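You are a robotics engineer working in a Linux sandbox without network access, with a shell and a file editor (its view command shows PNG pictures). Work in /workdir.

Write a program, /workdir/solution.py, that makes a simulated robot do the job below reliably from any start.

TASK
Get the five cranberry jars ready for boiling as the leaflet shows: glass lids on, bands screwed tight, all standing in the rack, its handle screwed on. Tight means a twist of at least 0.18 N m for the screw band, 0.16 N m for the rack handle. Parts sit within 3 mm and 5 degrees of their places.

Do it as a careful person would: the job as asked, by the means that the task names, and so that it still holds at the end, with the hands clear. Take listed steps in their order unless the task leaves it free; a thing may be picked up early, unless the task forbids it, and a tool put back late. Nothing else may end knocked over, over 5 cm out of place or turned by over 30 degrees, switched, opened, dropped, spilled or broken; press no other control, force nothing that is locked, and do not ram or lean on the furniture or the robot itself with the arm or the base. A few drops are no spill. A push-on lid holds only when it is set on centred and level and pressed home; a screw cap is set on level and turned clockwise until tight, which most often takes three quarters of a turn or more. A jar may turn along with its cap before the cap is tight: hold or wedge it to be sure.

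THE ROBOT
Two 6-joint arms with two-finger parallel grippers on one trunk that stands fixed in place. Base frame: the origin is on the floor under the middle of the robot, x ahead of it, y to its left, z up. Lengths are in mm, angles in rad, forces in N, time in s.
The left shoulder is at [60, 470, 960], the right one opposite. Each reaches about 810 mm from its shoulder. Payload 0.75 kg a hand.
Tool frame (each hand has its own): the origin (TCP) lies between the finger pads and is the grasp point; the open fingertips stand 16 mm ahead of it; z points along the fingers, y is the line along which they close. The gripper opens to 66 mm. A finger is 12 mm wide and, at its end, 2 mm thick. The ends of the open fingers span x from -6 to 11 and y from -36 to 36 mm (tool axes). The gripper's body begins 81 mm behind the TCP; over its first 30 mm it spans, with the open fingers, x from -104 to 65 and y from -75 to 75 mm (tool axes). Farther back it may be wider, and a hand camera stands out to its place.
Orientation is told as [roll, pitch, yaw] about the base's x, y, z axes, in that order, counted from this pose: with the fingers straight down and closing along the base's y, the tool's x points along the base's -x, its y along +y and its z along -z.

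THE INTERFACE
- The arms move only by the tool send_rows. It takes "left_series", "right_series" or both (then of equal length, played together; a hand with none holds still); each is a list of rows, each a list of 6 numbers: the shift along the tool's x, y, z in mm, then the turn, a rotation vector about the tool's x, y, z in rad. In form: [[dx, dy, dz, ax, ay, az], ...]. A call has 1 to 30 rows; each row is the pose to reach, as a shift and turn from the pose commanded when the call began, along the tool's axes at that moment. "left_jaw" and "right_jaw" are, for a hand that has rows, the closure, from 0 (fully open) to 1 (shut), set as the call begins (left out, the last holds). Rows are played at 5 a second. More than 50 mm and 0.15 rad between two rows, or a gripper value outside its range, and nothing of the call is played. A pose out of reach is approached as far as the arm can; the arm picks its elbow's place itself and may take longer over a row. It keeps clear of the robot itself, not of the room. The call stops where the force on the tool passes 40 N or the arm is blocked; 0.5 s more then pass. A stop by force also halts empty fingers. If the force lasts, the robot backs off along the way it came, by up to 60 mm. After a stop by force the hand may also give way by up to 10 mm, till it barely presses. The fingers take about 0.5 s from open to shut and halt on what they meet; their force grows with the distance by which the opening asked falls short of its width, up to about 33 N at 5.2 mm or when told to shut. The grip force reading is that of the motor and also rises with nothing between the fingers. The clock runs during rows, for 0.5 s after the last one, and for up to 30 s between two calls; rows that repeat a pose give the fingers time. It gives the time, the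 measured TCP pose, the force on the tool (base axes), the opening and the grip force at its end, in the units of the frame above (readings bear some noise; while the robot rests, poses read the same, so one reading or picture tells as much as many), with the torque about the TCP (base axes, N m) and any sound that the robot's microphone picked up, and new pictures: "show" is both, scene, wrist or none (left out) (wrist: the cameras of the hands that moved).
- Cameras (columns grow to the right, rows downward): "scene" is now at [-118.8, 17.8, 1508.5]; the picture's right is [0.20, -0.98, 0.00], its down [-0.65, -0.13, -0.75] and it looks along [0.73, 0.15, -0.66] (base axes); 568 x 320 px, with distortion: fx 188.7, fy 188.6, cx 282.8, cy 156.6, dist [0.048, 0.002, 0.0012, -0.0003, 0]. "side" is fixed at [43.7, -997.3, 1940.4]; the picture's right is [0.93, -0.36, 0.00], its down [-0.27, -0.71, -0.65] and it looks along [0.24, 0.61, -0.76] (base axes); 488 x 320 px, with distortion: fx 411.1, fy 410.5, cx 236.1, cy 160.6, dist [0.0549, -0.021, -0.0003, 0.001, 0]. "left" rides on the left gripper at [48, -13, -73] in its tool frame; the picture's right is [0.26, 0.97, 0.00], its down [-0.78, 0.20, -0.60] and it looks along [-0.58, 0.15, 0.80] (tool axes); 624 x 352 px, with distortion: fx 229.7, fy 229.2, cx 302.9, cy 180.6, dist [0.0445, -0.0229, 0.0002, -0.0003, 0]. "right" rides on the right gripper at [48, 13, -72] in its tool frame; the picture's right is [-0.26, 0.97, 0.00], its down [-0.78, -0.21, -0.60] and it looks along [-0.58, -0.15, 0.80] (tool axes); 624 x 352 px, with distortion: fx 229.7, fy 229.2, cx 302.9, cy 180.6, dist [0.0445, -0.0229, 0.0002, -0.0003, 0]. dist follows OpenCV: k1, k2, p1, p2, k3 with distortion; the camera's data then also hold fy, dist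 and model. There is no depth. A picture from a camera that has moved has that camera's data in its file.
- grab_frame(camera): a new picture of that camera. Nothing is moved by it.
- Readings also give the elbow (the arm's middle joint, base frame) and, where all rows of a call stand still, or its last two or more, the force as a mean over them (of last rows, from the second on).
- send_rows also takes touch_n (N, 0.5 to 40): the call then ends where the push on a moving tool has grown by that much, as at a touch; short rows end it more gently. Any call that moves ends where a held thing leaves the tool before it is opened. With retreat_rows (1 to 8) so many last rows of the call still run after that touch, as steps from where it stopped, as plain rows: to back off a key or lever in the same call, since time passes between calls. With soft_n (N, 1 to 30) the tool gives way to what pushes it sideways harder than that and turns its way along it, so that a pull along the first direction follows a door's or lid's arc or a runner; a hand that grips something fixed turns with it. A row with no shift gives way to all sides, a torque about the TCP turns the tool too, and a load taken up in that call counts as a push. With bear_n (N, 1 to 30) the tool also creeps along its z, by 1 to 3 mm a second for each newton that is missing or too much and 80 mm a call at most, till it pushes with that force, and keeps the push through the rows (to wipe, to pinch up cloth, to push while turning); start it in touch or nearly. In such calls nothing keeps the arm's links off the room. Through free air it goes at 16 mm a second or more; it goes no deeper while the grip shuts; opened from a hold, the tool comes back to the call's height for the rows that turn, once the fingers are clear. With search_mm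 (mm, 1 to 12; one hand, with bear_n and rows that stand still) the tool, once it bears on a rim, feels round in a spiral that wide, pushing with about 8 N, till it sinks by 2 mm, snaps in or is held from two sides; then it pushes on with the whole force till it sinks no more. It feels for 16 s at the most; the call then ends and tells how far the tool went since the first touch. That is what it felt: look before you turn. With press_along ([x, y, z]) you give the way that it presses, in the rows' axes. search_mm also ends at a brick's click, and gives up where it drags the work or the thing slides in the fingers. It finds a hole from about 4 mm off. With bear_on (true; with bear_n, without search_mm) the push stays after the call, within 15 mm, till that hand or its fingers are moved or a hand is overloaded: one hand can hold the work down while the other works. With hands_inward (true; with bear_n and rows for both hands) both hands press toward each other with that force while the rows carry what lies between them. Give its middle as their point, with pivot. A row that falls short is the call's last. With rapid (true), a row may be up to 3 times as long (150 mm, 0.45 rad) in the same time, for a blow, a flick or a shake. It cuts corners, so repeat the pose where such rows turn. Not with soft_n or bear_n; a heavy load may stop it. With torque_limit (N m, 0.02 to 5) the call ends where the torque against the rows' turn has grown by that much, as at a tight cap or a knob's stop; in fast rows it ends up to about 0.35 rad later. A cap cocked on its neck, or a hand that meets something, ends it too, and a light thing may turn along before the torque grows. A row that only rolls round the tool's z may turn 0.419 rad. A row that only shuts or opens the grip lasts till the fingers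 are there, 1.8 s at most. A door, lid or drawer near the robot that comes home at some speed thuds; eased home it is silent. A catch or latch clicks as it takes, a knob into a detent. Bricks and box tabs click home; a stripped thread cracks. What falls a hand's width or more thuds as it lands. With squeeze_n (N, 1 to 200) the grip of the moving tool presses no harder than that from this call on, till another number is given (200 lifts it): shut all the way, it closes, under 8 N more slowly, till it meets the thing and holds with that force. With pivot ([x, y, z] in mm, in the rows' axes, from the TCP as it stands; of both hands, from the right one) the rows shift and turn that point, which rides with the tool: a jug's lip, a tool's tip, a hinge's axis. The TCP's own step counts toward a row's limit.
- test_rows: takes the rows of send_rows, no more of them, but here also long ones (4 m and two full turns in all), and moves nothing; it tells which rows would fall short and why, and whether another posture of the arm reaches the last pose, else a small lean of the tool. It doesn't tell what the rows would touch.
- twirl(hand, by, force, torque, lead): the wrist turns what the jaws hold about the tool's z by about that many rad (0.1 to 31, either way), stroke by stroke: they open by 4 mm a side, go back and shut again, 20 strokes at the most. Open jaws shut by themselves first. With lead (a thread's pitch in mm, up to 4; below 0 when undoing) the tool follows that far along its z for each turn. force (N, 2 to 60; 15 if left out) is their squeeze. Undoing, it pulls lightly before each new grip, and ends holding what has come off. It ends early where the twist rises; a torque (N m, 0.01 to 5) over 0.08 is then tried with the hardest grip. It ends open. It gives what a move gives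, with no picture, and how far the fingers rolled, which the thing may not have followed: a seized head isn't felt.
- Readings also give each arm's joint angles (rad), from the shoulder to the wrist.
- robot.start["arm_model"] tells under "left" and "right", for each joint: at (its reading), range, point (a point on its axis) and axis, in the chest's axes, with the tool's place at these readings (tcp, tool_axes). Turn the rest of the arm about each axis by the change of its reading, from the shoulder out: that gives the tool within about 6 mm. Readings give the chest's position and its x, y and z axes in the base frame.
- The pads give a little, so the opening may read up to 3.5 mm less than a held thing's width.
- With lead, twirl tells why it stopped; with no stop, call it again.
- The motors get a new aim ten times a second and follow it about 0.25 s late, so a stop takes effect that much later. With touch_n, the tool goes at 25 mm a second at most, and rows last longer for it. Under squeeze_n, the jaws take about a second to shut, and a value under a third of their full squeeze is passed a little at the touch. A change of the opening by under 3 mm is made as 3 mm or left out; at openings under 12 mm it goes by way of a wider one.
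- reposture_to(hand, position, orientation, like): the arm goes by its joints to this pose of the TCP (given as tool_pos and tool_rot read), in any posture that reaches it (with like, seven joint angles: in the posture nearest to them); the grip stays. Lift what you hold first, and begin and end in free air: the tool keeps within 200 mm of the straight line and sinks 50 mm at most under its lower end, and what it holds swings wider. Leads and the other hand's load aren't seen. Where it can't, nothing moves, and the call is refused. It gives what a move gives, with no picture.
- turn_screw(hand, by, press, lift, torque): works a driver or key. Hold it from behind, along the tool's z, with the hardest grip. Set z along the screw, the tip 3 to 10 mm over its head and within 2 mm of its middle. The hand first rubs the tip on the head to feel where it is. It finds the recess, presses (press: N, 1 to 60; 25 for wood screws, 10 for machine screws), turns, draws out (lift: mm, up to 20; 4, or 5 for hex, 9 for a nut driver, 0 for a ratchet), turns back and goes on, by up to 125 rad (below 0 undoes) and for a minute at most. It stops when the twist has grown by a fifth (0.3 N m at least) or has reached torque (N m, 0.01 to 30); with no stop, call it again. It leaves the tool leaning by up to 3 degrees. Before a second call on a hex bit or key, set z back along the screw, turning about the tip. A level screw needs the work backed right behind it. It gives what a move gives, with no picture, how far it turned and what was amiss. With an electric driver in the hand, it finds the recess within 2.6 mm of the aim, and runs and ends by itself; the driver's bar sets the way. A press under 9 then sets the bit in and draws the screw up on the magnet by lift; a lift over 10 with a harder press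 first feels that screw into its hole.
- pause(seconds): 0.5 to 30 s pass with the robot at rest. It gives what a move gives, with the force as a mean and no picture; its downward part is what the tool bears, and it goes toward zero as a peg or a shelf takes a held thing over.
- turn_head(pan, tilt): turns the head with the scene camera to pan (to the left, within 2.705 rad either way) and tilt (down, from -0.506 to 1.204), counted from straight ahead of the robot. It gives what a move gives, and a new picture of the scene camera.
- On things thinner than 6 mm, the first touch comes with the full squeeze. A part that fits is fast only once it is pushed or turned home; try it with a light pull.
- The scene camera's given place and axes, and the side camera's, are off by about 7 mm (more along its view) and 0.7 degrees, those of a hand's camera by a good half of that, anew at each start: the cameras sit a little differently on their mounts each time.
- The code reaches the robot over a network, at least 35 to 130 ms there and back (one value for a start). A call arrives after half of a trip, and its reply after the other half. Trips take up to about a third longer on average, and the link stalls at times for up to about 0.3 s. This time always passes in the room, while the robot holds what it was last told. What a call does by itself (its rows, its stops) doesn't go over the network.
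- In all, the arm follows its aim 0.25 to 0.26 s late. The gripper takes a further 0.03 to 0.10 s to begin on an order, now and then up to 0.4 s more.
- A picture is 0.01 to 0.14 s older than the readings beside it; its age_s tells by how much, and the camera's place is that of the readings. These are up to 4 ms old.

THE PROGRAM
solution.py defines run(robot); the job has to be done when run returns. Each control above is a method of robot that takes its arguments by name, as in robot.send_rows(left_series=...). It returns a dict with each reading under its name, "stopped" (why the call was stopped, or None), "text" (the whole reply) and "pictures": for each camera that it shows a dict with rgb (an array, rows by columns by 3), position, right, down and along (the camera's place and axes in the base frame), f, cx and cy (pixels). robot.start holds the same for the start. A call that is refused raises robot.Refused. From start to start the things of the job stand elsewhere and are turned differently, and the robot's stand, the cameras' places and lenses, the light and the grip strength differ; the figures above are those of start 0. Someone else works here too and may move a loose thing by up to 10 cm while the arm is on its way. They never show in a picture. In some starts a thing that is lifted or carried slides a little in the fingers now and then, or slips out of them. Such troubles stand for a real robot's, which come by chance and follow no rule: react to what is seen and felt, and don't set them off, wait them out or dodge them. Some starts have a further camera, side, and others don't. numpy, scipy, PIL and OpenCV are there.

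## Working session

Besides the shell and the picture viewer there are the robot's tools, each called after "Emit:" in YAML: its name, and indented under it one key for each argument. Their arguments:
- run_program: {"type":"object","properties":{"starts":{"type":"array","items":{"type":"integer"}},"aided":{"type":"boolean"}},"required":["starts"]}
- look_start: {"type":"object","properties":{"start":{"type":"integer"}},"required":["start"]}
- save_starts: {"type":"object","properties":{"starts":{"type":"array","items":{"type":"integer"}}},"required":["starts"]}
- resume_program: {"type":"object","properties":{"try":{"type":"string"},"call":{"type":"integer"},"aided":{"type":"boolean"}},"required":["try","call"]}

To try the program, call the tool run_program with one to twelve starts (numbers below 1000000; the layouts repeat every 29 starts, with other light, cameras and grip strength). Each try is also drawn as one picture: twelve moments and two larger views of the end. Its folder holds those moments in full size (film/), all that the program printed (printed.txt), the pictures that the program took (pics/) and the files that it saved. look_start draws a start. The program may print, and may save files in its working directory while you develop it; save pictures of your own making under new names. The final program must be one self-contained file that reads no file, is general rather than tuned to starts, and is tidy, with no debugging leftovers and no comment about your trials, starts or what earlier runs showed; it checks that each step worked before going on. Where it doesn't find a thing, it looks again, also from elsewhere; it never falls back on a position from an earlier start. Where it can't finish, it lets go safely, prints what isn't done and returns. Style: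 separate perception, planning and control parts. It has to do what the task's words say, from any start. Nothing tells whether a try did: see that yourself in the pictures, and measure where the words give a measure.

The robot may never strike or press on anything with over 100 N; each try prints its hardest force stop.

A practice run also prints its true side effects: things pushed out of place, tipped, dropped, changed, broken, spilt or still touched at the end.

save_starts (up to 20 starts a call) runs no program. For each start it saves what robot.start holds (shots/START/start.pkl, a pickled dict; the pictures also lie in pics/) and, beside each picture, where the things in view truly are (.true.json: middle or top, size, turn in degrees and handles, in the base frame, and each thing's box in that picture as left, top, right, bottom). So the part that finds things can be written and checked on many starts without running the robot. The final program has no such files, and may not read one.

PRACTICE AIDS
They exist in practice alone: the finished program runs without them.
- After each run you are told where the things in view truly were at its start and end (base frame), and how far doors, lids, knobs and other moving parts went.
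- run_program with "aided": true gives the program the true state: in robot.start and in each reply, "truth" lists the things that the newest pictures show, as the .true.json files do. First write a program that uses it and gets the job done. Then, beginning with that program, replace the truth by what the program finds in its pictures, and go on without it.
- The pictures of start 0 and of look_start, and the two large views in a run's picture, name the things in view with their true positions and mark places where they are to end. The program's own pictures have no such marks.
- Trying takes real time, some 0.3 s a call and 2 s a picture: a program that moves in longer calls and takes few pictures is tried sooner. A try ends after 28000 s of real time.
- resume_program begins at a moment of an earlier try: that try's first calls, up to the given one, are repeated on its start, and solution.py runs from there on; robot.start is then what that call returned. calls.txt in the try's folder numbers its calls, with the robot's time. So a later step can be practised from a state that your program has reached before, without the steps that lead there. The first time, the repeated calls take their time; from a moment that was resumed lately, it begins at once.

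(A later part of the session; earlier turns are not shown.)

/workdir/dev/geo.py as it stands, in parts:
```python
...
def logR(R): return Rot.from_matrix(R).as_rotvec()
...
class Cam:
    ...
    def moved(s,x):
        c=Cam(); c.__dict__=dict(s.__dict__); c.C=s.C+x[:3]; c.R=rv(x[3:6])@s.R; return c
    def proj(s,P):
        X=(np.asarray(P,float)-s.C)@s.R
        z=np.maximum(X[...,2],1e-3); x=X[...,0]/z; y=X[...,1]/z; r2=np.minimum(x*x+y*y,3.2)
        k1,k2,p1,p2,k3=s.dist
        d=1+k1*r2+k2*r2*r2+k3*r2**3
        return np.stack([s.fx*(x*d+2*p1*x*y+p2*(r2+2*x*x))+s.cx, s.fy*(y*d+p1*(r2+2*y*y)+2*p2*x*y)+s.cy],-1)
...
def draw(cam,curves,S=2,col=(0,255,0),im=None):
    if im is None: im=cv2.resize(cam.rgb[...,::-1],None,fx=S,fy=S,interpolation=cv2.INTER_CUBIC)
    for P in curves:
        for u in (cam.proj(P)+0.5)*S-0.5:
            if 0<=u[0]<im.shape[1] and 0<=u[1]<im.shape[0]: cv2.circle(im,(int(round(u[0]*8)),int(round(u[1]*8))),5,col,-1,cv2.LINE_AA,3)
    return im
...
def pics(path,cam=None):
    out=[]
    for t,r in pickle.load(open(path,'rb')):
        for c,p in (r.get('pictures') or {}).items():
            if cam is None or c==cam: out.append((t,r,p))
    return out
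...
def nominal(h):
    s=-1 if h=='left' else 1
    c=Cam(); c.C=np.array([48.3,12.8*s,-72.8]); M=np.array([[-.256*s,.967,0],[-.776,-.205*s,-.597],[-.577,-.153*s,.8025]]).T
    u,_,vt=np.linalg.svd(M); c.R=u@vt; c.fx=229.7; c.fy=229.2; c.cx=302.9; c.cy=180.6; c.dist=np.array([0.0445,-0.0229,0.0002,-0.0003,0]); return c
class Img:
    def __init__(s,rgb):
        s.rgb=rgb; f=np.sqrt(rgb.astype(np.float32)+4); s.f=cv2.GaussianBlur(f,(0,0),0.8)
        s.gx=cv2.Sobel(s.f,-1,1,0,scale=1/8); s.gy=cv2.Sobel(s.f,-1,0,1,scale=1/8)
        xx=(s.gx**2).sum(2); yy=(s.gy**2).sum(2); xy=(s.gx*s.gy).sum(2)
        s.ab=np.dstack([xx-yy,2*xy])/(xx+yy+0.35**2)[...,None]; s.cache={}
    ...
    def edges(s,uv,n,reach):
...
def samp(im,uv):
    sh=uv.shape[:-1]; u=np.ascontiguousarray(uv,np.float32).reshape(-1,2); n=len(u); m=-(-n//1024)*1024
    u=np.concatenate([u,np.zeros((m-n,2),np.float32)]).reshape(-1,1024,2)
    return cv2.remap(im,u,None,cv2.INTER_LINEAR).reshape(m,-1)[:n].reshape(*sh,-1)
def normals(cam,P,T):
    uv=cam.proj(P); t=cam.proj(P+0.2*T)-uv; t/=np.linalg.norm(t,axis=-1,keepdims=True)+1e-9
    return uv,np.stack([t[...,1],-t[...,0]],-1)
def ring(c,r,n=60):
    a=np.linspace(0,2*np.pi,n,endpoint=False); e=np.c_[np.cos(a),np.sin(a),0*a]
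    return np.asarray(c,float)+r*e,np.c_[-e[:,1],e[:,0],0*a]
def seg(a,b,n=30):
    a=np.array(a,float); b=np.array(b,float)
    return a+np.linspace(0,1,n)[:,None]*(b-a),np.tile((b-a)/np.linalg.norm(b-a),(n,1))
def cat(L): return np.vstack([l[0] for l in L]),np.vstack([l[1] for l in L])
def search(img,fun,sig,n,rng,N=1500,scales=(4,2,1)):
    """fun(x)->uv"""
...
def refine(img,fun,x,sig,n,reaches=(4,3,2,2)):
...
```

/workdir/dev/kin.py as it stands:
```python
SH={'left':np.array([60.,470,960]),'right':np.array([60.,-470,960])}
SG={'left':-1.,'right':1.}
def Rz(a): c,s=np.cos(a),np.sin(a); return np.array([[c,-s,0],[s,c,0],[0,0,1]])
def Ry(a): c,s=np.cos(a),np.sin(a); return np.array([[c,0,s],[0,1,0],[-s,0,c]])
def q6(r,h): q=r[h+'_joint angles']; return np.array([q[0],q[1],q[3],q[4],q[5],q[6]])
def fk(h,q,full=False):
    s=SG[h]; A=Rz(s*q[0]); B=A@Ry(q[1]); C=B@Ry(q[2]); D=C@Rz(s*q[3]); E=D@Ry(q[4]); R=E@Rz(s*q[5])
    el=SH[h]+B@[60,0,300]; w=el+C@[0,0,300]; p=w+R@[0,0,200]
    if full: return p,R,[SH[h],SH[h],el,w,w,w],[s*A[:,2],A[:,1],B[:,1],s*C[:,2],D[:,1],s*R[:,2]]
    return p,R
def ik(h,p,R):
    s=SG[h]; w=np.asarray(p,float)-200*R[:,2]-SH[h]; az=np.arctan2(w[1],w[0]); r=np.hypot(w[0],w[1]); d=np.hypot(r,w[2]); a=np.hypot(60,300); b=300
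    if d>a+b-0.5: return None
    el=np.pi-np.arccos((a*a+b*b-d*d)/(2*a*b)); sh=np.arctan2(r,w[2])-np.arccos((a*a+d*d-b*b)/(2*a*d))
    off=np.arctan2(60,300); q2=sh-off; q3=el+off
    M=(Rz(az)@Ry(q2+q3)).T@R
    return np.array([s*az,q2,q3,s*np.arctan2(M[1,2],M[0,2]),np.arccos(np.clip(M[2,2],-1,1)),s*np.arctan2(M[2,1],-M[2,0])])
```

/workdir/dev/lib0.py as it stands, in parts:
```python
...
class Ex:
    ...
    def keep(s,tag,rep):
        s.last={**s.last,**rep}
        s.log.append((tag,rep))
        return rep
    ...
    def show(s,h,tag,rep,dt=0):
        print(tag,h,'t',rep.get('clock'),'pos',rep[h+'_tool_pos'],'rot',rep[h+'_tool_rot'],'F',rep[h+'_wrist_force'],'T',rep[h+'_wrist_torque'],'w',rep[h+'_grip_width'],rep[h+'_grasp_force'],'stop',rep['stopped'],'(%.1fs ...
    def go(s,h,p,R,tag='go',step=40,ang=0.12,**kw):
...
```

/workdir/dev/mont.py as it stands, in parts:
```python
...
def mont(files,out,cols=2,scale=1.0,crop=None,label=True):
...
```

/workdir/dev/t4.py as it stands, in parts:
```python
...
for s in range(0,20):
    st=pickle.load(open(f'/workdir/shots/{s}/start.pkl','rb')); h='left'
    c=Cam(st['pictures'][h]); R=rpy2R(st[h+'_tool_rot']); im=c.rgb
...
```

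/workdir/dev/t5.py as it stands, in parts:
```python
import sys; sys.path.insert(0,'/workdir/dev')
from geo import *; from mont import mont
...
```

View /workdir/view/a.png

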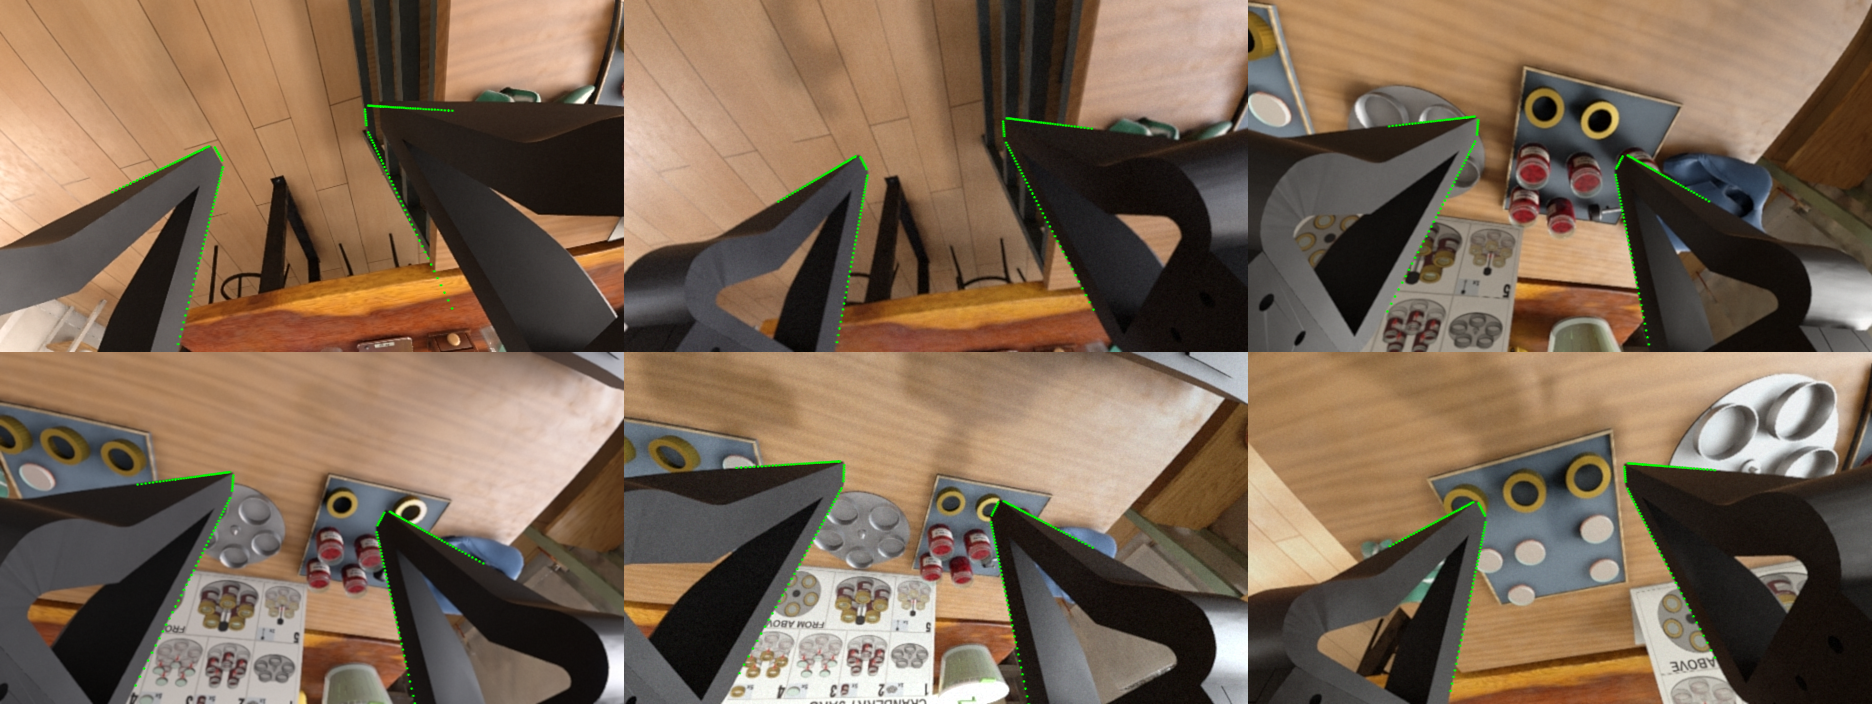

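```bash
cd /workdir; cat > dev/t6.py <<'E'
import sys; sys.path.insert(0,'/workdir/dev')
from geo import *; from mont import mont
np.set_printoptions(suppress=True,linewidth=200)
rng=np.random.default_rng(0)
def fing(G,w):
    L=[]
    for s,g in ((-1,G[:7]),(1,G[7:])):
        xn,xf,xb,xo,yo,zt,yb=g; yt=0
        L+=[seg([xn-1.5,s*(w/2+yt),zt],[xf+1.5,s*(w/2+yt),zt],8),seg([xf+(xb-xf)*.04,s*(w/2+yt),zt-2.5],[xb,s*(w/2+yb),-50],40),seg(np.array([xn,s*(w/2+yt+.5),zt])*.95+.05*np.array([xo,s*(w/2+yo),-25]),[xo,s*(w/2+yo),-25],40)]
    return cat(L)
g=np.array([8.6,-1.3,-16.7,19.2,10.4,16,2]*2)
data=[]
for s in range(40):
    st=pickle.load(open(f'/workdir/shots/{s}/start.pkl','rb'))
    for h in ('left','right'): data.append((h,st['pictures'][h]['rgb'],st[h+'_grip_width']))
sig=np.array([3,3,3,.006,.006,.006]); gs=np.array([2,2,6,6,6,1,3]*2)
obs=[]
for i,(h,rgb,w) in enumerate(data):
    im=Img(rgb); c=nominal(h); P,T=fing(g,w); u,n=normals(c,P,T); s2=np.r_[3,3,3,.02,.006,.006]
    x=search(im,lambda x:c.moved(x).proj(P),s2,n,rng,N=600)
    f=lambda x:c.moved(x).proj(fing(g+x[6:],w)[0])
    x,C,wt,res=refine(im,f,np.r_[x,np.zeros(14)],np.r_[s2,gs*.3],n,(5,4,3,2,2))
    u,n=normals(c.moved(x),*fing(g+x[6:],w)); d,wt=im.edges(u,n,2); wt=wt*(abs(d)<1)
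    if wt.mean()>.8: obs.append((h,w,u+d[:,None]*n,n,wt,x[:6]))
print(len(obs))
X=np.array([o[5] for o in obs]); g0=g.copy()
for it in range(6):
    S=np.diag(1/gs**2); b=(g0-g)/gs**2; keep=[]; rr=[]
    for k,(h,w,u,n,wt,_) in enumerate(obs):
        c=nominal(h); r=lambda x:((c.moved(X[k]+x[:6]).proj(fing(g+x[6:],w)[0])-u)*n).sum(1)*wt/.7
        r0=r(np.zeros(20)); e=np.r_[sig,gs]*1e-3; J=np.stack([(r(np.eye(20)[j]*e[j])-r0)/e[j] for j in range(20)],1)
        H=J.T@J; gr=-J.T@r0; A=np.linalg.inv(H[:6,:6]+np.diag(1/sig**2)); ga=gr[:6]-X[k]/sig**2
        S+=H[6:,6:]-H[6:,:6]@A@H[:6,6:]; b+=gr[6:]-H[6:,:6]@A@ga; keep.append((A,ga,H[:6,6:])); rr.append(r0.std()*.7)
    dg=np.linalg.solve(S,b); g=g+dg
    for k,(A,ga,B) in enumerate(keep): X[k]+=A@(ga-B@dg)
    Lf=np.array([o[0]=='left' for o in obs])
    print(g.round(2),np.median(rr).round(2)); 
print(X[Lf].mean(0).round(4),X[~Lf].mean(0).round(4),X[Lf].std(0).round(4),X[~Lf].std(0).round(4))
E
time python3 dev/t6.py
```

```text
74
[  8.74  -1.02 -23.22  17.04  16.56  14.85   5.48   8.66  -0.97 -23.54  17.16  16.65  15.04   5.82] 0.71
[  8.79  -0.95 -23.29  17.    16.99  14.98   5.55   8.62  -1.02 -23.75  17.14  16.98  15.38   5.89] 0.2
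[  8.79  -0.95 -23.3   17.01  16.99  15.01   5.55   8.62  -1.02 -23.76  17.15  17.    15.41   5.89] 0.19
[  8.79  -0.95 -23.3   17.01  16.99  15.01   5.55   8.62  -1.02 -23.76  17.15  17.    15.41   5.89] 0.19
[  8.79  -0.95 -23.3   17.01  16.99  15.01   5.55   8.62  -1.02 -23.76  17.15  17.    15.41   5.89] 0.19
[  8.79  -0.95 -23.3   17.01  16.99  15.01   5.55   8.62  -1.02 -23.76  17.15  17.    15.41   5.89] 0.19
[ 0.0231 -0.0466  0.0361  0.0007  0.0011 -0.0012] [ 0.0469 -0.1989 -0.1887 -0.0006 -0.0012  0.0014] [3.0349 2.6648 3.0041 0.0043 0.0043 0.0081] [3.1161 2.4454 3.6455 0.0038 0.0044 0.0041]
real	0m5.819s
user	0m6.073s
sys	0m0.138s
```

```bash
cd /workdir
cat >> dev/geo.py <<'E'
np.set_printoptions(suppress=True,linewidth=200)
def fing(w):
    L=[]
    for s in (-1,1):
        y=w/2
        L+=[seg([7.2,s*y,15.2],[.5,s*y,15.2],8),seg([-1.9,s*y,12.7],[-23.5,s*(y+5.7),-50],40),seg([9.12,s*(y+1.32),13.2],[17.1,s*(y+17),-25],40)]
    return cat(L)
def mountfit(h,rgbs,w,rng):
    c=nominal(h); P,T=fing(w); u,n=normals(c,P,T); sig=np.array([3,3,3.3,.004,.004,.004]); out=[]
    for rgb in rgbs:
        im=Img(rgb); f=lambda x:c.moved(x).proj(P); x=search(im,f,sig,n,rng,N=600); x,C,wt,res=refine(im,f,x,sig,n); out.append(np.r_[x,wt.mean()])
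    return np.array(out)
def fingermask(mount,w):
    m=np.zeros((352,624),np.uint8)
    for s in (-1,1):
        y=w/2; P=np.array([[8.7,s*y,15.2],[-1,s*y,15.2],[-23.5,s*(y+5.7),-50],[17.1,s*(y+17),-25]]); u=mount.proj(P)
        a=u[1]+(u[2]-u[1])*4; b=u[0]+(u[3]-u[0])*6
        cv2.fillPoly(m,[np.array([u[0],u[1],a,[b[0],a[1]],b]).astype(np.int32)],1)
    return cv2.dilate(m,np.ones((7,7),np.uint8))
def hidden(C,P,cyl):
    out=np.zeros(len(P),bool)
    for c,r,z0,z1 in cyl:
        d=C-P; ta=np.clip((z0-P[:,2])/d[:,2],0,1); tb=np.clip((z1-P[:,2])/d[:,2],0,1)
        t=np.clip(((c[:2]-P[:,:2])*d[:,:2]).sum(1)/(d[:,:2]**2).sum(1),ta,tb)
        out|=(np.linalg.norm(P[:,:2]+t[:,None]*d[:,:2]-c[:2],axis=1)<r)&(tb>ta)
    return out
def visible(cam,P,mask,cyl,m=4):
    u=cam.proj(P); X=(P-cam.C)@cam.R
    ok=(u[:,0]>m)&(u[:,0]<mask.shape[1]-1-m)&(u[:,1]>m)&(u[:,1]<mask.shape[0]-1-m)&(X[:,2]>0.5*np.linalg.norm(X,axis=1))
    ui=np.clip(u,0,np.array(mask.shape[::-1])-1).astype(int)
    return ok&(mask[ui[:,1],ui[:,0]]==0)&~hidden(cam.C,P,cyl)
E
cat > dev/t7.py <<'E'
import sys; sys.path.insert(0,'/workdir/dev')
from geo import *; from mont import mont
exec(open('/workdir/dev/kin.py').read())
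rng=np.random.default_rng(0)
D=dict(br=28,bi=19,bz=770.5,lr=24.5,lz=763.5,rr=104,rz=748,wc=72,wr=30,wz=765)
def world(truth):
    L=[];cyl=[]
    for t in truth:
        x,y,z=t['centre']; z0,z1=t['foot_top_z']; dz=z0-751
        if 'band' in t['name']: L+=[ring([x,y,D['bz']+dz],D['br'],40),ring([x,y,D['bz']+dz],D['bi'],30)]
        if 'lid' in t['name']: L+=[ring([x,y,D['lz']],D['lr'],30)]
        if 'jar' in t['name']: cyl.append((np.array([x,y]),29,z0,z1))
        if 'rack' in t['name']:
            L+=[ring([x,y,D['rz']],D['rr'],150)]
            for k in range(5):
                a=np.radians(t['yaw']+90+72*k); L+=[ring([x+D['wc']*np.cos(a),y+D['wc']*np.sin(a),D['wz']],D['wr'],30)]
    return (*cat(L),cyl)
def grav(h,q):
    p,R,o,ax=fk(h,q,True); el,w=o[2],o[3]
    ms=[(.8,(SH[h]+el)/2,1),(.7,(el+w)/2,2),(.9,w+R[:,2]*80,5)]
    return np.array([sum(m*9.81*np.cross((c-o[j])/1000,[0,0,-1])@ax[j] for m,c,k in ms if k>=j) for j in range(6)])
def model(h,q,e):
    return fk(h,q+e[:6]+e[6:12]*grav(h,q))
def place(c,mount,p,R):
    k=c.moved(np.zeros(6)); k.C=p+R@mount.C; k.R=R@mount.R; return k
if __name__=='__main__':
  out={}
  for run in ['004_start7','005_start1','005_start2','005_start3','005_start22']:
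    for h in ('left','right'):
        L=[l for l in pics(f'/workdir/runs/{run}/log.pkl',h)[1:] if l[1][h+'_grip_width']>65]
        M=mountfit(h,[l[2]['rgb'] for l in L[:5]],66,rng); mount=nominal(h).moved(np.median(M,0)[:6]); mask=fingermask(mount,66)
        print(run,h,'mount',np.median(M,0).round(3),M.std(0)[:3].round(2))
        e=np.zeros(12); res=[]
        for it in range(3):
            res=[]
            for t,r,p in L:
                im=Img(p['rgb']); q=q6(r,h); c=place(Cam(p),mount,*model(h,q,e)); P,T,cyl=world(r['truth'])
                v=visible(c,P,mask,cyl); 
                if v.sum()<100: continue
                sig=np.array([8,8,8,.04,.04,.03])*[1,.5,.25][it]
                x=search(im,lambda x:c.moved(x).proj(P[v]),sig,normals(c,P[v],T[v])[1],rng,N=1000)
                v=visible(c.moved(x),P,mask,cyl)
                x,C,wt,rs=refine(im,lambda x:c.moved(x).proj(P[v]),x,np.array([8,8,8,.04,.04,.03]),normals(c.moved(x),P[v],T[v])[1])
                k=c.moved(x); R=k.R@mount.R.T; res.append(dict(q=q,p=k.C-R@mount.C,R=R,w=wt.mean(),cam=k,r=r,mask=mask,C=C))
            def f(e):
                o=[]
                for a in res:
                    p,R=model(h,a['q'],e); o.append(np.r_[(p-a['p'])/2,logR(R@a['R'].T)/.01]*a['w']**2)
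                return np.r_[np.ravel(o),e/.05]
            e=least_squares(f,e,loss='soft_l1').x
        print('  e',e.round(3),'w',np.round([a['w'] for a in res],2))
        out[run,h]=(mount,res,e)
  pickle.dump(out,open('/workdir/dev/poses.pkl','wb'))
E
time python3 dev/t7.py
```

```text
004_start7 left mount [-6.633  0.394  6.849 -0.001 -0.004 -0.001  0.838] [0.04 0.06 0.11]
  e [-0.014  0.002  0.002  0.029 -0.009  0.039  0.    -0.001  0.001  0.    -0.001  0.   ] w [0.6  0.56 0.54 0.5 ]
004_start7 right mount [-0.692  0.371 -2.011 -0.001  0.003  0.001  0.931] [0.02 0.05 0.03]
  e [ 0.028  0.005  0.015 -0.047 -0.041 -0.015  0.    -0.003  0.002  0.     0.005  0.   ] w [0.95 0.74 0.75 0.78]
005_start1 left mount [ 1.658 -2.916 -5.555  0.004  0.    -0.007  0.904] [0.02 0.02 0.03]
  e [-0.023  0.014 -0.018  0.041  0.022 -0.005 -0.    -0.001  0.003 -0.002  0.013  0.   ] w [0.69 0.68 0.65 0.74 0.88 0.76 0.72 0.63 0.74 0.76 0.68 0.64 0.61 0.71 0.67 0.75]
005_start1 right mount [-3.088  3.102  0.907  0.002 -0.002 -0.     0.928] [0.04 0.05 0.03]
  e [-0.006  0.01  -0.004  0.003  0.024 -0.012  0.    -0.    -0.002 -0.003  0.008  0.   ] w [0.78 0.88 0.75 0.8  0.86 0.84 0.62 0.71 0.64 0.65 0.67 0.53 0.65 0.68]
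005_start2 left mount [ 1.119  2.236 -3.151 -0.    -0.002 -0.002  0.881] [0.06 0.03 0.06]
  e [-0.001 -0.014  0.002  0.01  -0.021 -0.102 -0.     0.001  0.003 -0.001 -0.009  0.   ] w [0.54 0.61 0.88 0.73 0.67 0.65 0.59 0.67 0.72 0.64 0.66 0.58 0.63 0.65 0.71 0.7 ]
005_start2 right mount [ 1.083 -6.483  2.098 -0.003 -0.002  0.005  0.9  ] [0.03 0.07 0.1 ]
  e [-0.023 -0.01   0.002  0.06  -0.001 -0.039  0.     0.001  0.    -0.002  0.007  0.   ] w [0.63 0.77 0.54 0.7  0.79 0.57 0.58 0.6  0.59 0.54 0.63 0.57 0.63 0.6 ]
005_start3 left mount [-1.4   -2.458 -0.294  0.003 -0.003 -0.002  0.884] [0.02 0.02 0.09]
  e [-0.018  0.007 -0.002  0.032  0.015  0.021  0.    -0.    -0.    -0.001  0.001  0.   ] w [0.85 0.61 0.65 0.56 0.66 0.85 0.5  0.54 0.54 0.58 0.6  0.55 0.58 0.57 0.6  0.62]
005_start3 right mount [ 3.088 -0.846 -1.973 -0.    -0.    -0.001  0.901] [0.06 0.05 0.08]
  e [ 0.004 -0.01   0.002 -0.003 -0.018 -0.021  0.    -0.     0.003 -0.    -0.001  0.   ] w [0.73 0.6  0.73 0.78 0.65 0.72 0.72 0.64 0.57 0.57 0.56 0.55 0.58 0.54]
005_start22 left mount [-0.323  2.107 -1.62  -0.003 -0.    -0.001  0.884] [0.04 0.08 0.08]
  e [ 0.002  0.014  0.002 -0.014  0.018 -0.     0.    -0.001 -0.004 -0.002  0.003  0.   ] w [0.78 0.68 0.67 0.69 0.8  0.66 0.69 0.73 0.72 0.75 0.67 0.69 0.69 0.71 0.77]
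005_start22 right mount [ 0.595 -2.252 -0.976 -0.006  0.001  0.007  0.894] [0.07 0.06 0.13]
  e [-0.015 -0.002  0.004  0.035  0.008 -0.019  0.    -0.    -0.001  0.001  0.001  0.   ] w [0.79 0.78 0.76 0.79 0.74 0.83 0.79 0.81 0.69 0.61 0.61 0.58 0.61 0.63]
real	0m37.202s
user	0m38.475s
sys	0m1.662s
```

```bash
cd /workdir; cat > dev/t8.py <<'E'
import sys; sys.path.insert(0,'/workdir/dev')
from geo import *; from mont import mont
out=pickle.load(open('/workdir/dev/poses.pkl','rb'))
def scan(kind,rs,zs):
    S=np.zeros((len(zs),len(rs))); N=S.copy()+1e-9
    a=np.linspace(0,2*np.pi,36,endpoint=False); e=np.c_[np.cos(a),np.sin(a),0*a]; T=np.c_[-e[:,1],e[:,0],0*a]
    for (run,h),(mount,res,_) in out.items():
        for A in res:
            if A['w']<.62: continue
            c=A['cam']; im=Img(c.rgb); tr=A['r']['truth']; cs=[]
            for t in tr:
                x,y,z=t['centre']; z0=t['foot_top_z'][0]
                if kind in('band','lid','jar','rack') and kind in t['name']: cs.append([x,y,z0])
                if kind=='stud' and 'rack' in t['name']: cs.append([x,y,z0])
                if kind=='well' and 'rack' in t['name']:
                    for k in range(5):
                        b=np.radians(t['yaw']+90+72*k); cs.append([x+WC*np.cos(b),y+WC*np.sin(b),z0])
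            for p in cs:
                p=np.array(p,float)
                if np.linalg.norm(p-c.C)>(260 if kind!='rack' else 400): continue
                cyl=[(np.array(t['centre'][:2]),29,751,819) for t in tr if 'jar' in t['name'] and np.linalg.norm(t['centre'][:2]-p[:2])>5]
                P=p+rs[None,:,None,None]*e+zs[:,None,None,None]*np.array([0,0,1.]); v=visible(c,P.reshape(-1,3),A['mask'],cyl).reshape(P.shape[:3])
                if v.mean()<.2: continue
                u,n=normals(c,P,T); g=np.linalg.norm(samp(im.gx,u)*n[...,:1]+samp(im.gy,u)*n[...,1:],axis=-1)
                S+=(np.minimum(g,1.5)*v).sum(2); N+=v.sum(2)
    S/=N; pk=(S==ndi.maximum_filter(S,5)); o=np.argsort(-S[pk])[:7]
    print(kind,[(float(rs[j]),float(zs[i]),round(float(S[i,j]),2)) for i,j in np.argwhere(pk)[o]])
    im=cv2.applyColorMap((255*(S-S.min())/np.ptp(S)).astype(np.uint8)[::-1],cv2.COLORMAP_JET); im=cv2.resize(im,None,fx=4,fy=4,interpolation=cv2.INTER_NEAREST)
    for z in range(0,80,10): cv2.putText(im,str(z),(0,int((zs[-1]-z)*8+2)),0,.4,(255,255,255)); 
    for r in range(0,120,5): cv2.putText(im,'|%d'%r,(int((r-rs[0])*8),im.shape[0]-3),0,.35,(255,255,255))
    return im
WC=72; A=lambda a,b:np.arange(a,b,.5)
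ims=[scan('band',A(10,34),A(-5,28)),scan('lid',A(12,32),A(-5,22)),scan('jar',A(12,34),A(-5,75)),scan('rack',A(94,112),A(-8,15)),scan('well',A(20,38),A(-5,28)),scan('stud',A(1,20),A(-3,30))]
mont(ims,'/workdir/view/a.png',6)
E
time python3 dev/t8.py
```

```text
band [(18.5, 19.5, 1.45), (28.5, 19.5, 1.29), (27.5, -1.0, 0.7)]
lid [(24.5, 12.0, 1.28), (21.5, 0.0, 0.63)]
jar [(24.0, 51.0, 1.03), (27.5, 45.5, 0.99), (22.0, 70.0, 0.93), (21.5, 67.5, 0.9), (20.0, 56.0, 0.82), (26.0, 61.5, 0.82), (25.5, 65.0, 0.8)]
rack [(104.0, 3.5, 0.99), (98.5, 11.0, 0.54)]
well [(30.0, 21.0, 1.08), (27.0, 8.0, 0.93), (29.5, 0.0, 0.85)]
stud [(3.5, 8.5, 1.04), (2.5, 15.0, 0.84), (7.0, -1.5, 0.54), (8.0, 1.5, 0.53), (10.0, 7.5, 0.51), (9.0, -3.0, 0.49), (12.0, 4.5, 0.47)]
real	0m17.301s
user	0m24.705s
sys	0m0.274s
```

View /workdir/view/a.png

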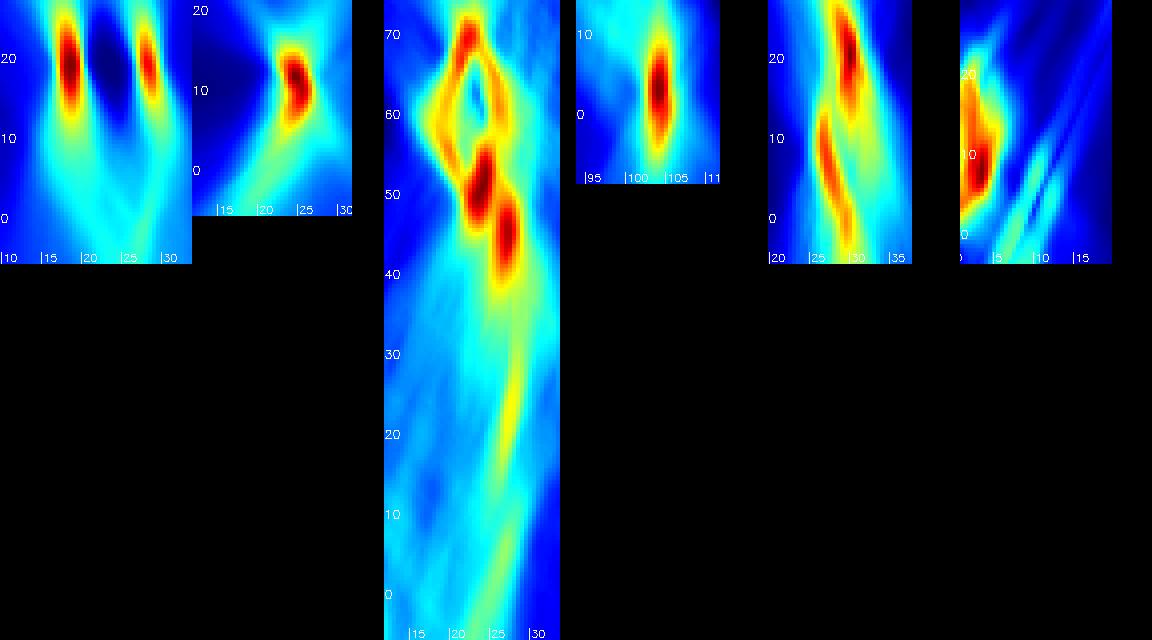

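```bash
cd /workdir; python3 - <<'E'
import re
s=open('dev/geo.py').read()
s=s.replace("f=np.sqrt(rgb.astype(np.float32)+4); s.f=cv2.GaussianBlur(f,(0,0),0.8)","f=rgb.astype(np.float32); s.f=cv2.GaussianBlur(f,(0,0),0.8); nm=2*np.sqrt(cv2.GaussianBlur(f.mean(2),(0,0),6)+4)[...,None]")
s=s.replace("s.gx=cv2.Sobel(s.f,-1,1,0,scale=1/8); s.gy=cv2.Sobel(s.f,-1,0,1,scale=1/8)","s.gx=cv2.Sobel(s.f,-1,1,0,scale=1/8)/nm; s.gy=cv2.Sobel(s.f,-1,0,1,scale=1/8)/nm")
open('dev/geo.py','w').write(s)
E
cat > dev/t9.py <<'E'
import sys; sys.path.insert(0,'/workdir/dev')
from geo import *; from mont import mont
out=pickle.load(open('/workdir/dev/poses.pkl','rb'))
def crop(c,P,half,S,curves):
    u=c.proj(np.array(P,float)); x0,y0=int(u[0]-half),int(u[1]-half)
    im=draw(c,curves,S); im0=draw(c,[],S); M=np.float32([[1,0,-x0*S],[0,1,-y0*S]])
    return [cv2.warpAffine(i,M,(int(2*half*S),)*2) for i in (im0,im)]
ims=[]
best=[]
for (run,h),(mount,res,_) in out.items():
    for A in res:
        c=A['cam']
        for t in A['r']['truth']:
            p=np.array(t['centre']); 
            if visible(c,ring(p,35)[0],A['mask'],[]).all() and A['w']>.6: best.append((t['name'],np.linalg.norm(p-c.C),run,h,A,t))
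seen=set()
for n,d,run,h,A,t in sorted(best,key=lambda b:b[1]):
    x,y,z=t['centre']
    if 'jar' in n and run not in seen and len(seen)<4:
        seen.add(run); ims+=crop(A['cam'],[x,y,795],230*52/d,470/2/(230*52/d),[ring([x,y,751+z],r,40)[0] for r,z in ((27,0),(27,46),(24,68),(21,68))])
seen=set()
for n,d,run,h,A,t in sorted(best,key=lambda b:b[1]):
    x,y,z=t['centre']
    if 'rack' in n and run not in seen and len(seen)<2:
        seen.add(run); cs=[ring([x,y,748],104,100)[0],ring([x,y,751],10,16)[0],ring([x,y,766],4,8)[0]]
        for k in range(5):
            b=np.radians(t['yaw']+90+72*k); cs+=[ring([x+72*np.cos(b),y+72*np.sin(b),766],30,30)[0]]
        ims+=crop(A['cam'],[x,y,750],230*100/d,470/2/(230*100/d),cs)
mont(ims,'/workdir/view/a.png',4)
E
python3 dev/t9.py
```

```text
(no output)
```

View /workdir/view/a.png

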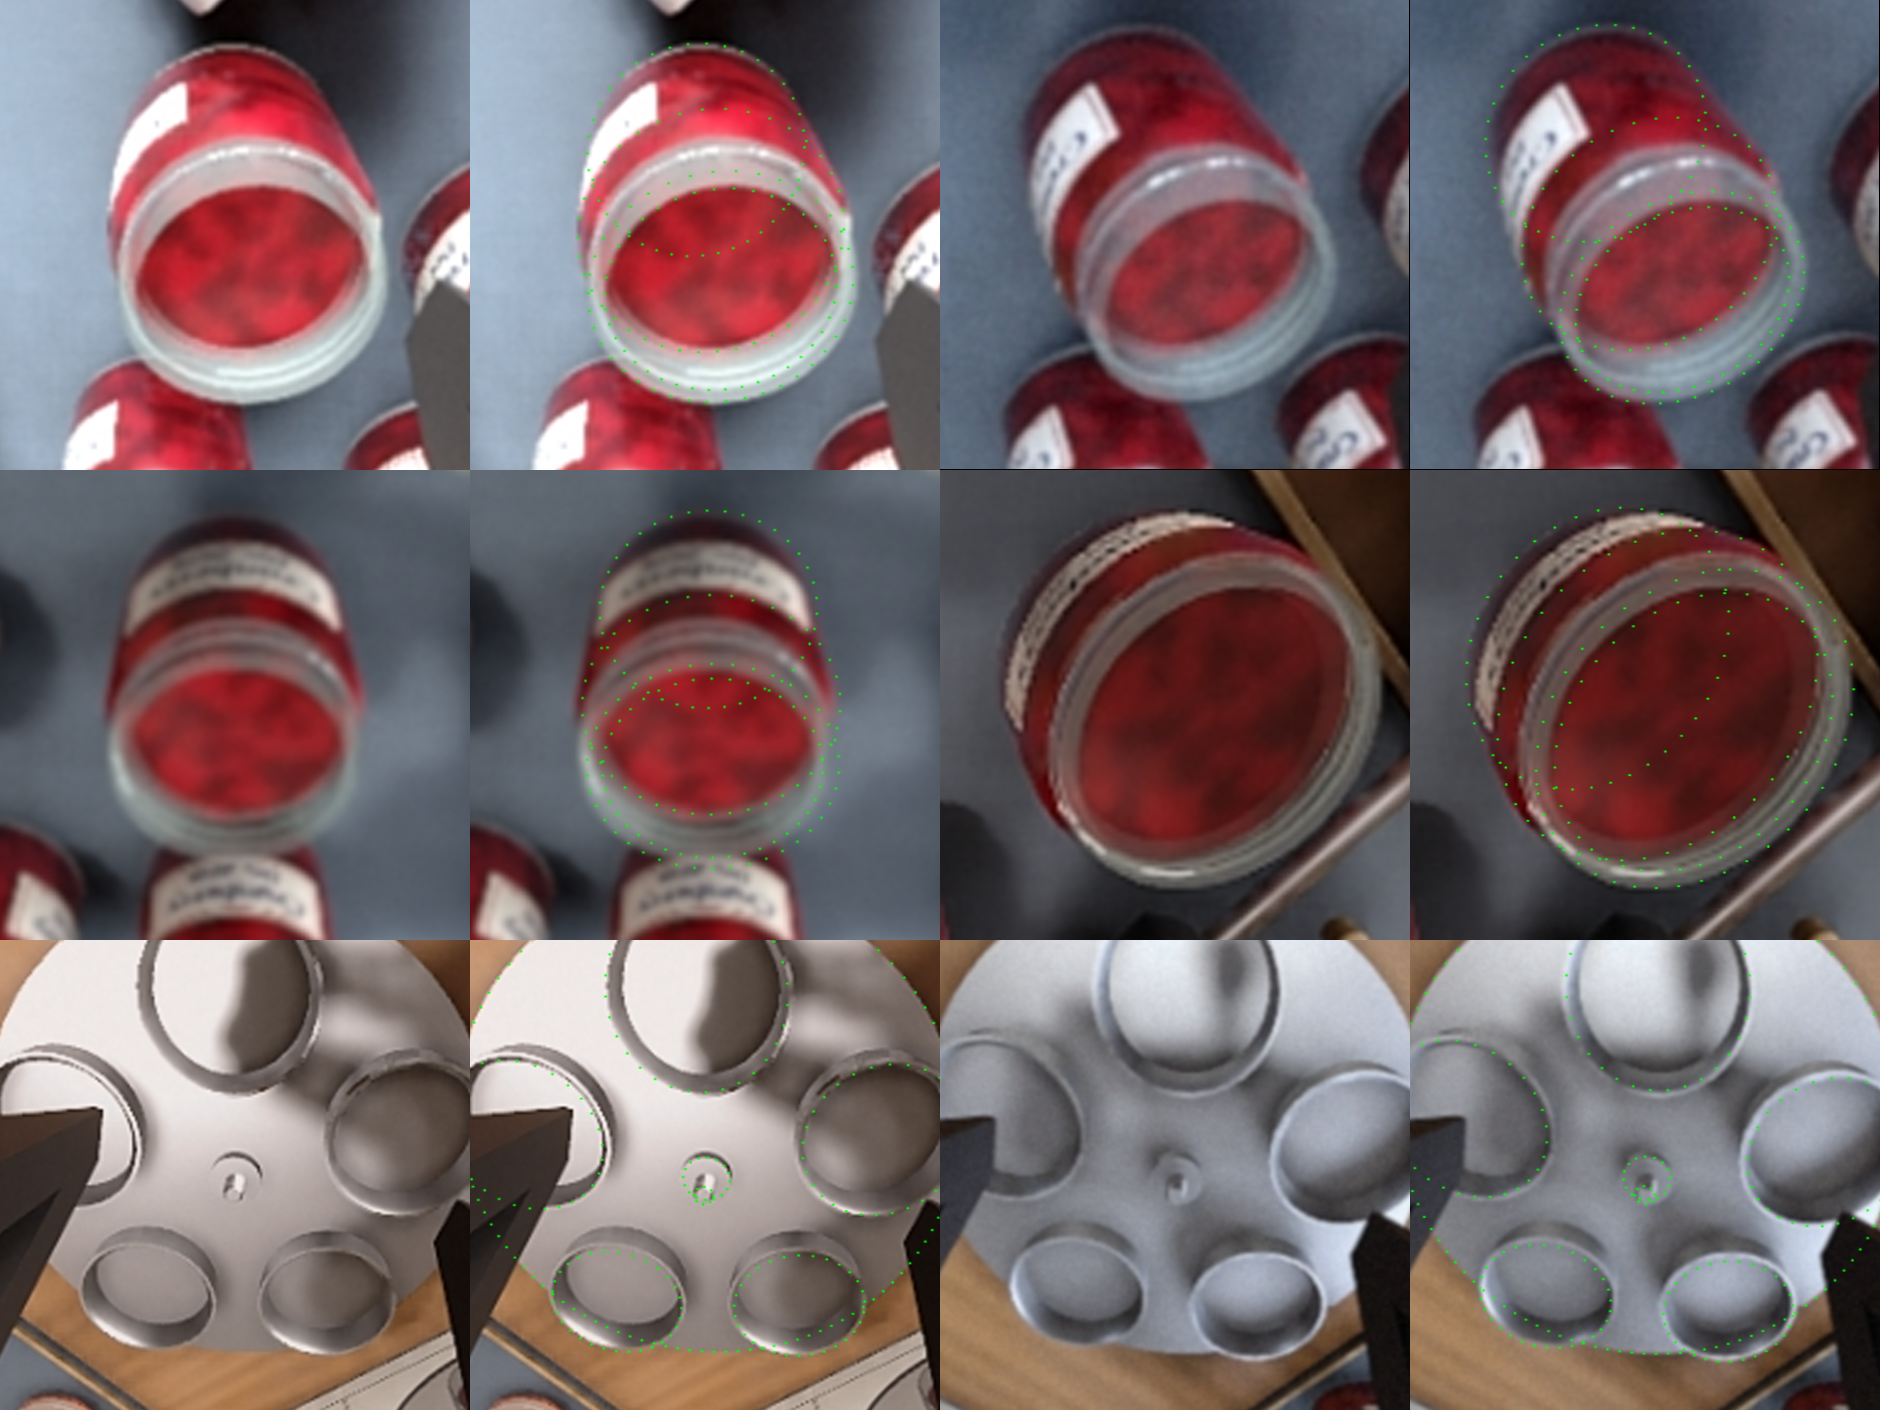

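```bash
cd /workdir; cat > dev/t10.py <<'E'
import sys; sys.path.insert(0,'/workdir/dev')
from geo import *; from mont import mont
from t7 import grav,fk,SH
out=pickle.load(open('/workdir/dev/poses.pkl','rb')); rng=np.random.default_rng(0)
names='br bi bz lr lz rr rz wc wr wz jr jz'.split()
D=np.array([28.2,18.5,19.5,24.5,12,104,3,70.5,30,22,24,67.5]); ds=np.array([.3,.3,.3,.3,1,.3,.5,1.5,1,.5,.5,.5])
def world(truth,D,dyaw=0):
    br,bi,bz,lr,lz,rr,rz,wc,wr,wz,jr,jz=D; L=[];cyl=[]
    for t in truth:
        x,y,z=t['centre']; z0,z1=t['foot_top_z']
        if 'band' in t['name']: L+=[ring([x,y,z0+bz],br,40),ring([x,y,z0+bz],bi,30)]
        if 'lid' in t['name']: L+=[ring([x,y,z0+lz],lr,30)]
        if 'jar' in t['name']: cyl.append((np.array([x,y]),29,z0,z1-2)); L+=[ring([x,y,z0+jz],jr,30)]
        if 'rack' in t['name']:
            L+=[ring([x,y,z0+rz],rr,150)]
            for k in range(5):
                a=np.radians(t['yaw']+90+72*k)+dyaw; L+=[ring([x+wc*np.cos(a),y+wc*np.sin(a),z0+wz],wr,30)]
    return (*cat(L),cyl)
sig=np.array([4,4,4,.02,.02,.02,.005])
for it in range(4):
    S=np.diag(1/ds**2)*.3; b=np.zeros(12)
    for (run,h),(mount,res,_) in out.items():
        for A in res:
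            c=A['cam']; im=Img(c.rgb); tr=A['r']['truth']; P,T,cyl=world(tr,D); v=visible(c,P,A['mask'],cyl); n=normals(c,P[v],T[v])[1]
            x=np.zeros(7)
            if it in(0,2): x[:6]=search(im,lambda x:c.moved(x).proj(P[v]),sig[:6]*.6,n,rng,N=500,scales=(2,1,0.01))
            f=lambda x:c.moved(x).proj(world(tr,D+(x[7:] if len(x)>7 else 0),x[6])[0][v])
            x,C,wt,rs=refine(im,f,x,sig,n,(3,2,2))
            k=c.moved(x); R=k.R@mount.R.T; A.update(p=k.C-R@mount.C,R=R,w=wt.mean(),cam=k,C=C,n=wt.sum())
            x=np.r_[x,np.zeros(12)]; s=np.r_[sig,ds]; u0=f(x); J=np.stack([((f(x+np.eye(19)[i]*s[i]*.01)-u0)*n).sum(1)/s[i]/.01 for i in range(19)],-1)
            d,w=im.edges(u0,n,2); w=w/(1+d**2)**2; H=J.T@(w[:,None]*J); g=J.T@(w*d); Ai=np.linalg.inv(H[:7,:7]+np.diag(1/sig**2))
            S+=H[7:,7:]-H[7:,:7]@Ai@H[:7,7:]; b+=g[7:]-H[7:,:7]@Ai@g[:7]
    D=D+1.5*np.linalg.solve(S,b); print(dict(zip(names,D.round(2).tolist())))
pickle.dump(out,open('/workdir/dev/poses2.pkl','wb'))
E
time python3 dev/t10.py
cat > dev/t11.py <<'E'
import sys; sys.path.insert(0,'/workdir/dev')
from geo import *
from t7 import grav,fk,SH
out=pickle.load(open('/workdir/dev/poses2.pkl','rb'))
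for (run,h),(mount,res,_) in out.items():
    if len(res)<8: continue
    for mode in (0,1):
        def f(e,raw=False):
            o=[]
            for a in res:
                p,R=fk(h,a['q']+e[:6]+mode*e[6:12]*grav(h,a['q'])); p=p+mode*e[12:15]*100; o.append(np.r_[(p-a['p']),np.degrees(logR(R@a['R'].T))])
            return np.array(o) if raw else np.r_[np.ravel(np.array(o)/[1,1,1,.3,.3,.3]),e/.05]
        e=least_squares(f,np.zeros(15),loss='soft_l1').x; r=f(e,True)
        print(run[4:],h,mode,e[:6].round(3),(e[6:12].round(4),(e[12:]*100).round(1)) if mode else '','rms',np.sqrt((r**2).mean(0)).round(2))
    if run=='005_start1': print(np.c_[r,[a['w'] for a in res]].round(2))
E
python3 dev/t11.py
```

```text
{'br': 28.36, 'bi': 18.5, 'bz': 19.35, 'lr': 24.66, 'lz': 11.87, 'rr': 104.08, 'rz': 3.56, 'wc': 70.69, 'wr': 30.03, 'wz': 21.52, 'jr': 24.26, 'jz': 67.79}
{'br': 28.35, 'bi': 18.51, 'bz': 19.33, 'lr': 24.73, 'lz': 11.8, 'rr': 104.05, 'rz': 3.94, 'wc': 70.82, 'wr': 30.05, 'wz': 21.15, 'jr': 24.43, 'jz': 67.98}
{'br': 28.36, 'bi': 18.51, 'bz': 19.39, 'lr': 24.76, 'lz': 11.82, 'rr': 104.03, 'rz': 4.13, 'wc': 70.91, 'wr': 30.07, 'wz': 20.78, 'jr': 24.52, 'jz': 68.06}
{'br': 28.36, 'bi': 18.51, 'bz': 19.45, 'lr': 24.78, 'lz': 11.84, 'rr': 104.02, 'rz': 4.25, 'wc': 70.97, 'wr': 30.11, 'wz': 20.44, 'jr': 24.55, 'jz': 68.11}
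start1 left 0 [-0.022  0.006 -0.007  0.039  0.023 -0.003]  rms [1.26 1.31 1.27 0.24 0.22 0.13]
start1 left 1 [-0.017 -0.01  -0.027  0.038  0.022  0.002] (array([ 0.    ,  0.0001,  0.0105, -0.0079,  0.0049,  0.    ]), array([ 4.9,  0.1, -1.8])) rms [0.78 0.54 0.57 0.19 0.27 0.14]
[[-0.59  0.28 -0.98  0.18 -0.11 -0.15  0.68]
 [-0.85  0.8  -1.19  0.22  0.11 -0.01  0.68]
 [ 0.16 -0.03 -0.37  0.04  0.04 -0.17  0.62]
 [ 0.09  0.54  0.3   0.16  0.05 -0.19  0.65]
 [ 0.27  0.3  -0.12 -0.07 -0.06 -0.03  0.8 ]
 [ 0.04 -0.5  -0.12  0.04 -0.31 -0.2   0.68]
 [ 0.53 -0.49  0.09  0.03  0.23  0.11  0.71]
 [ 0.41  0.1   0.4  -0.21  0.01  0.04  0.65]
 [ 0.13 -0.14  0.27  0.04  0.14 -0.03  0.72]
 [-0.13 -0.08 -0.37 -0.03  0.15  0.04  0.74]
 [-0.31  0.43  0.68 -0.08  0.36 -0.3   0.64]
 [-1.23 -0.02 -0.59 -0.13 -0.34  0.18  0.67]
 [ 2.47  0.85  1.09 -0.59  0.81  0.02  0.58]
 [-0.55 -1.28  0.14  0.09  0.18  0.09  0.72]
 [ 0.36 -0.48  0.34  0.08  0.09  0.16  0.69]
 [-0.09 -0.48  0.21 -0.19 -0.01  0.05  0.72]]
start1 right 0 [-0.007  0.004 -0.007  0.006  0.021 -0.015]  rms [1.1  2.84 1.1  0.72 0.31 0.17]
start1 right 1 [-0.004 -0.014  0.009  0.005  0.029 -0.011] (array([ 0.    ,  0.0007, -0.0034, -0.0073,  0.0053,  0.    ]), array([ 3. ,  0.3, -4.8])) rms [0.98 2.72 1.08 0.71 0.33 0.16]
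[[-0.77 -0.2  -0.27  0.36 -0.28  0.2   0.81]
 [ 0.42  0.16  0.4  -0.17  0.11 -0.02  0.88]
 [-0.84 -0.26  0.25  0.46 -0.2   0.15  0.8 ]
 [-0.52 -0.63 -0.37  0.36 -0.08 -0.01  0.85]
 [-0.61 -0.59 -0.07  0.39 -0.14  0.03  0.89]
 [-0.44  0.24  0.11  0.19 -0.1   0.16  0.89]
 [ 0.51  0.01 -0.05 -0.28  0.16  0.02  0.74]
 [ 0.3   0.03  0.36 -0.02  0.28  0.09  0.74]
 [-0.43  5.06 -2.18 -1.23 -0.09 -0.15  0.47]
 [ 2.97  6.95  2.99 -1.44  0.96 -0.42  0.61]
 [ 0.02 -1.    0.61  0.37 -0.09  0.04  0.72]
 [ 0.03 -0.76 -0.98 -0.04  0.11 -0.21  0.65]
 [ 1.37  5.12 -0.63 -1.58  0.54 -0.06  0.56]
 [-0.   -0.74  0.55  0.31 -0.05  0.1   0.72]]
start2 left 0 [ 0.002 -0.012  0.017  0.007 -0.025 -0.098]  rms [0.83 1.17 0.73 0.12 0.23 0.08]
start2 left 1 [-0.003 -0.012  0.005  0.008 -0.013 -0.103] (array([-0.    ,  0.0006, -0.0016, -0.0113, -0.0016, -0.    ]), array([-3.7, -0.3, -3.3])) rms [0.4  0.39 0.42 0.1  0.15 0.07]
start2 right 0 [-0.022 -0.007  0.007  0.06  -0.003 -0.041]  rms [1.56 0.53 1.37 0.24 0.52 0.12]
start2 right 1 [-0.022 -0.005  0.008  0.06   0.    -0.041] (array([ 0.    ,  0.    , -0.0025, -0.0118,  0.0123, -0.    ]), array([-1.1, -0.8, -1. ])) rms [1.68 0.47 1.34 0.22 0.5  0.11]
start3 left 0 [-0.017  0.004 -0.007  0.029  0.021  0.023]  rms [0.87 1.35 1.54 0.58 0.35 0.13]
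start3 left 1 [-0.01  -0.019  0.01   0.028  0.027  0.03 ] (array([-0.    ,  0.0008, -0.0012, -0.0098, -0.0002, -0.    ]), array([ 5.2,  0.5, -4.7])) rms [0.7  1.26 0.98 0.55 0.33 0.13]
start3 right 0 [ 0.003 -0.014  0.02  -0.002 -0.024 -0.023]  rms [1.56 1.23 2.51 0.61 0.51 0.16]
start3 right 1 [-0.003 -0.015  0.036 -0.001 -0.014 -0.029] (array([-0.    ,  0.0003, -0.0081,  0.0044,  0.0111,  0.    ]), array([-2.9,  1.2, -2.7])) rms [1.5  1.26 2.32 0.6  0.51 0.12]
start22 left 0 [ 0.003  0.008 -0.014 -0.017  0.02   0.002]  rms [1.1  0.73 0.72 0.18 0.23 0.09]
start22 left 1 [ 0.004 -0.002  0.021 -0.017  0.022  0.003] (array([-0.    ,  0.0001, -0.007 , -0.0153,  0.0005, -0.    ]), array([ 2.2, -1.5, -2.1])) rms [0.78 0.63 0.43 0.16 0.25 0.09]
start22 right 0 [-0.015 -0.003  0.001  0.037  0.007 -0.021]  rms [0.62 0.89 0.75 0.2  0.19 0.11]
start22 right 1 [-0.014  0.005  0.006  0.037  0.01  -0.019] (array([-0.    , -0.0006, -0.0034, -0.0079, -0.0002,  0.    ]), array([-0.6, -1.4, -0.5])) rms [0.49 0.71 0.71 0.21 0.16 0.11]
real	0m36.669s
user	0m37.299s
sys	0m0.633s
```

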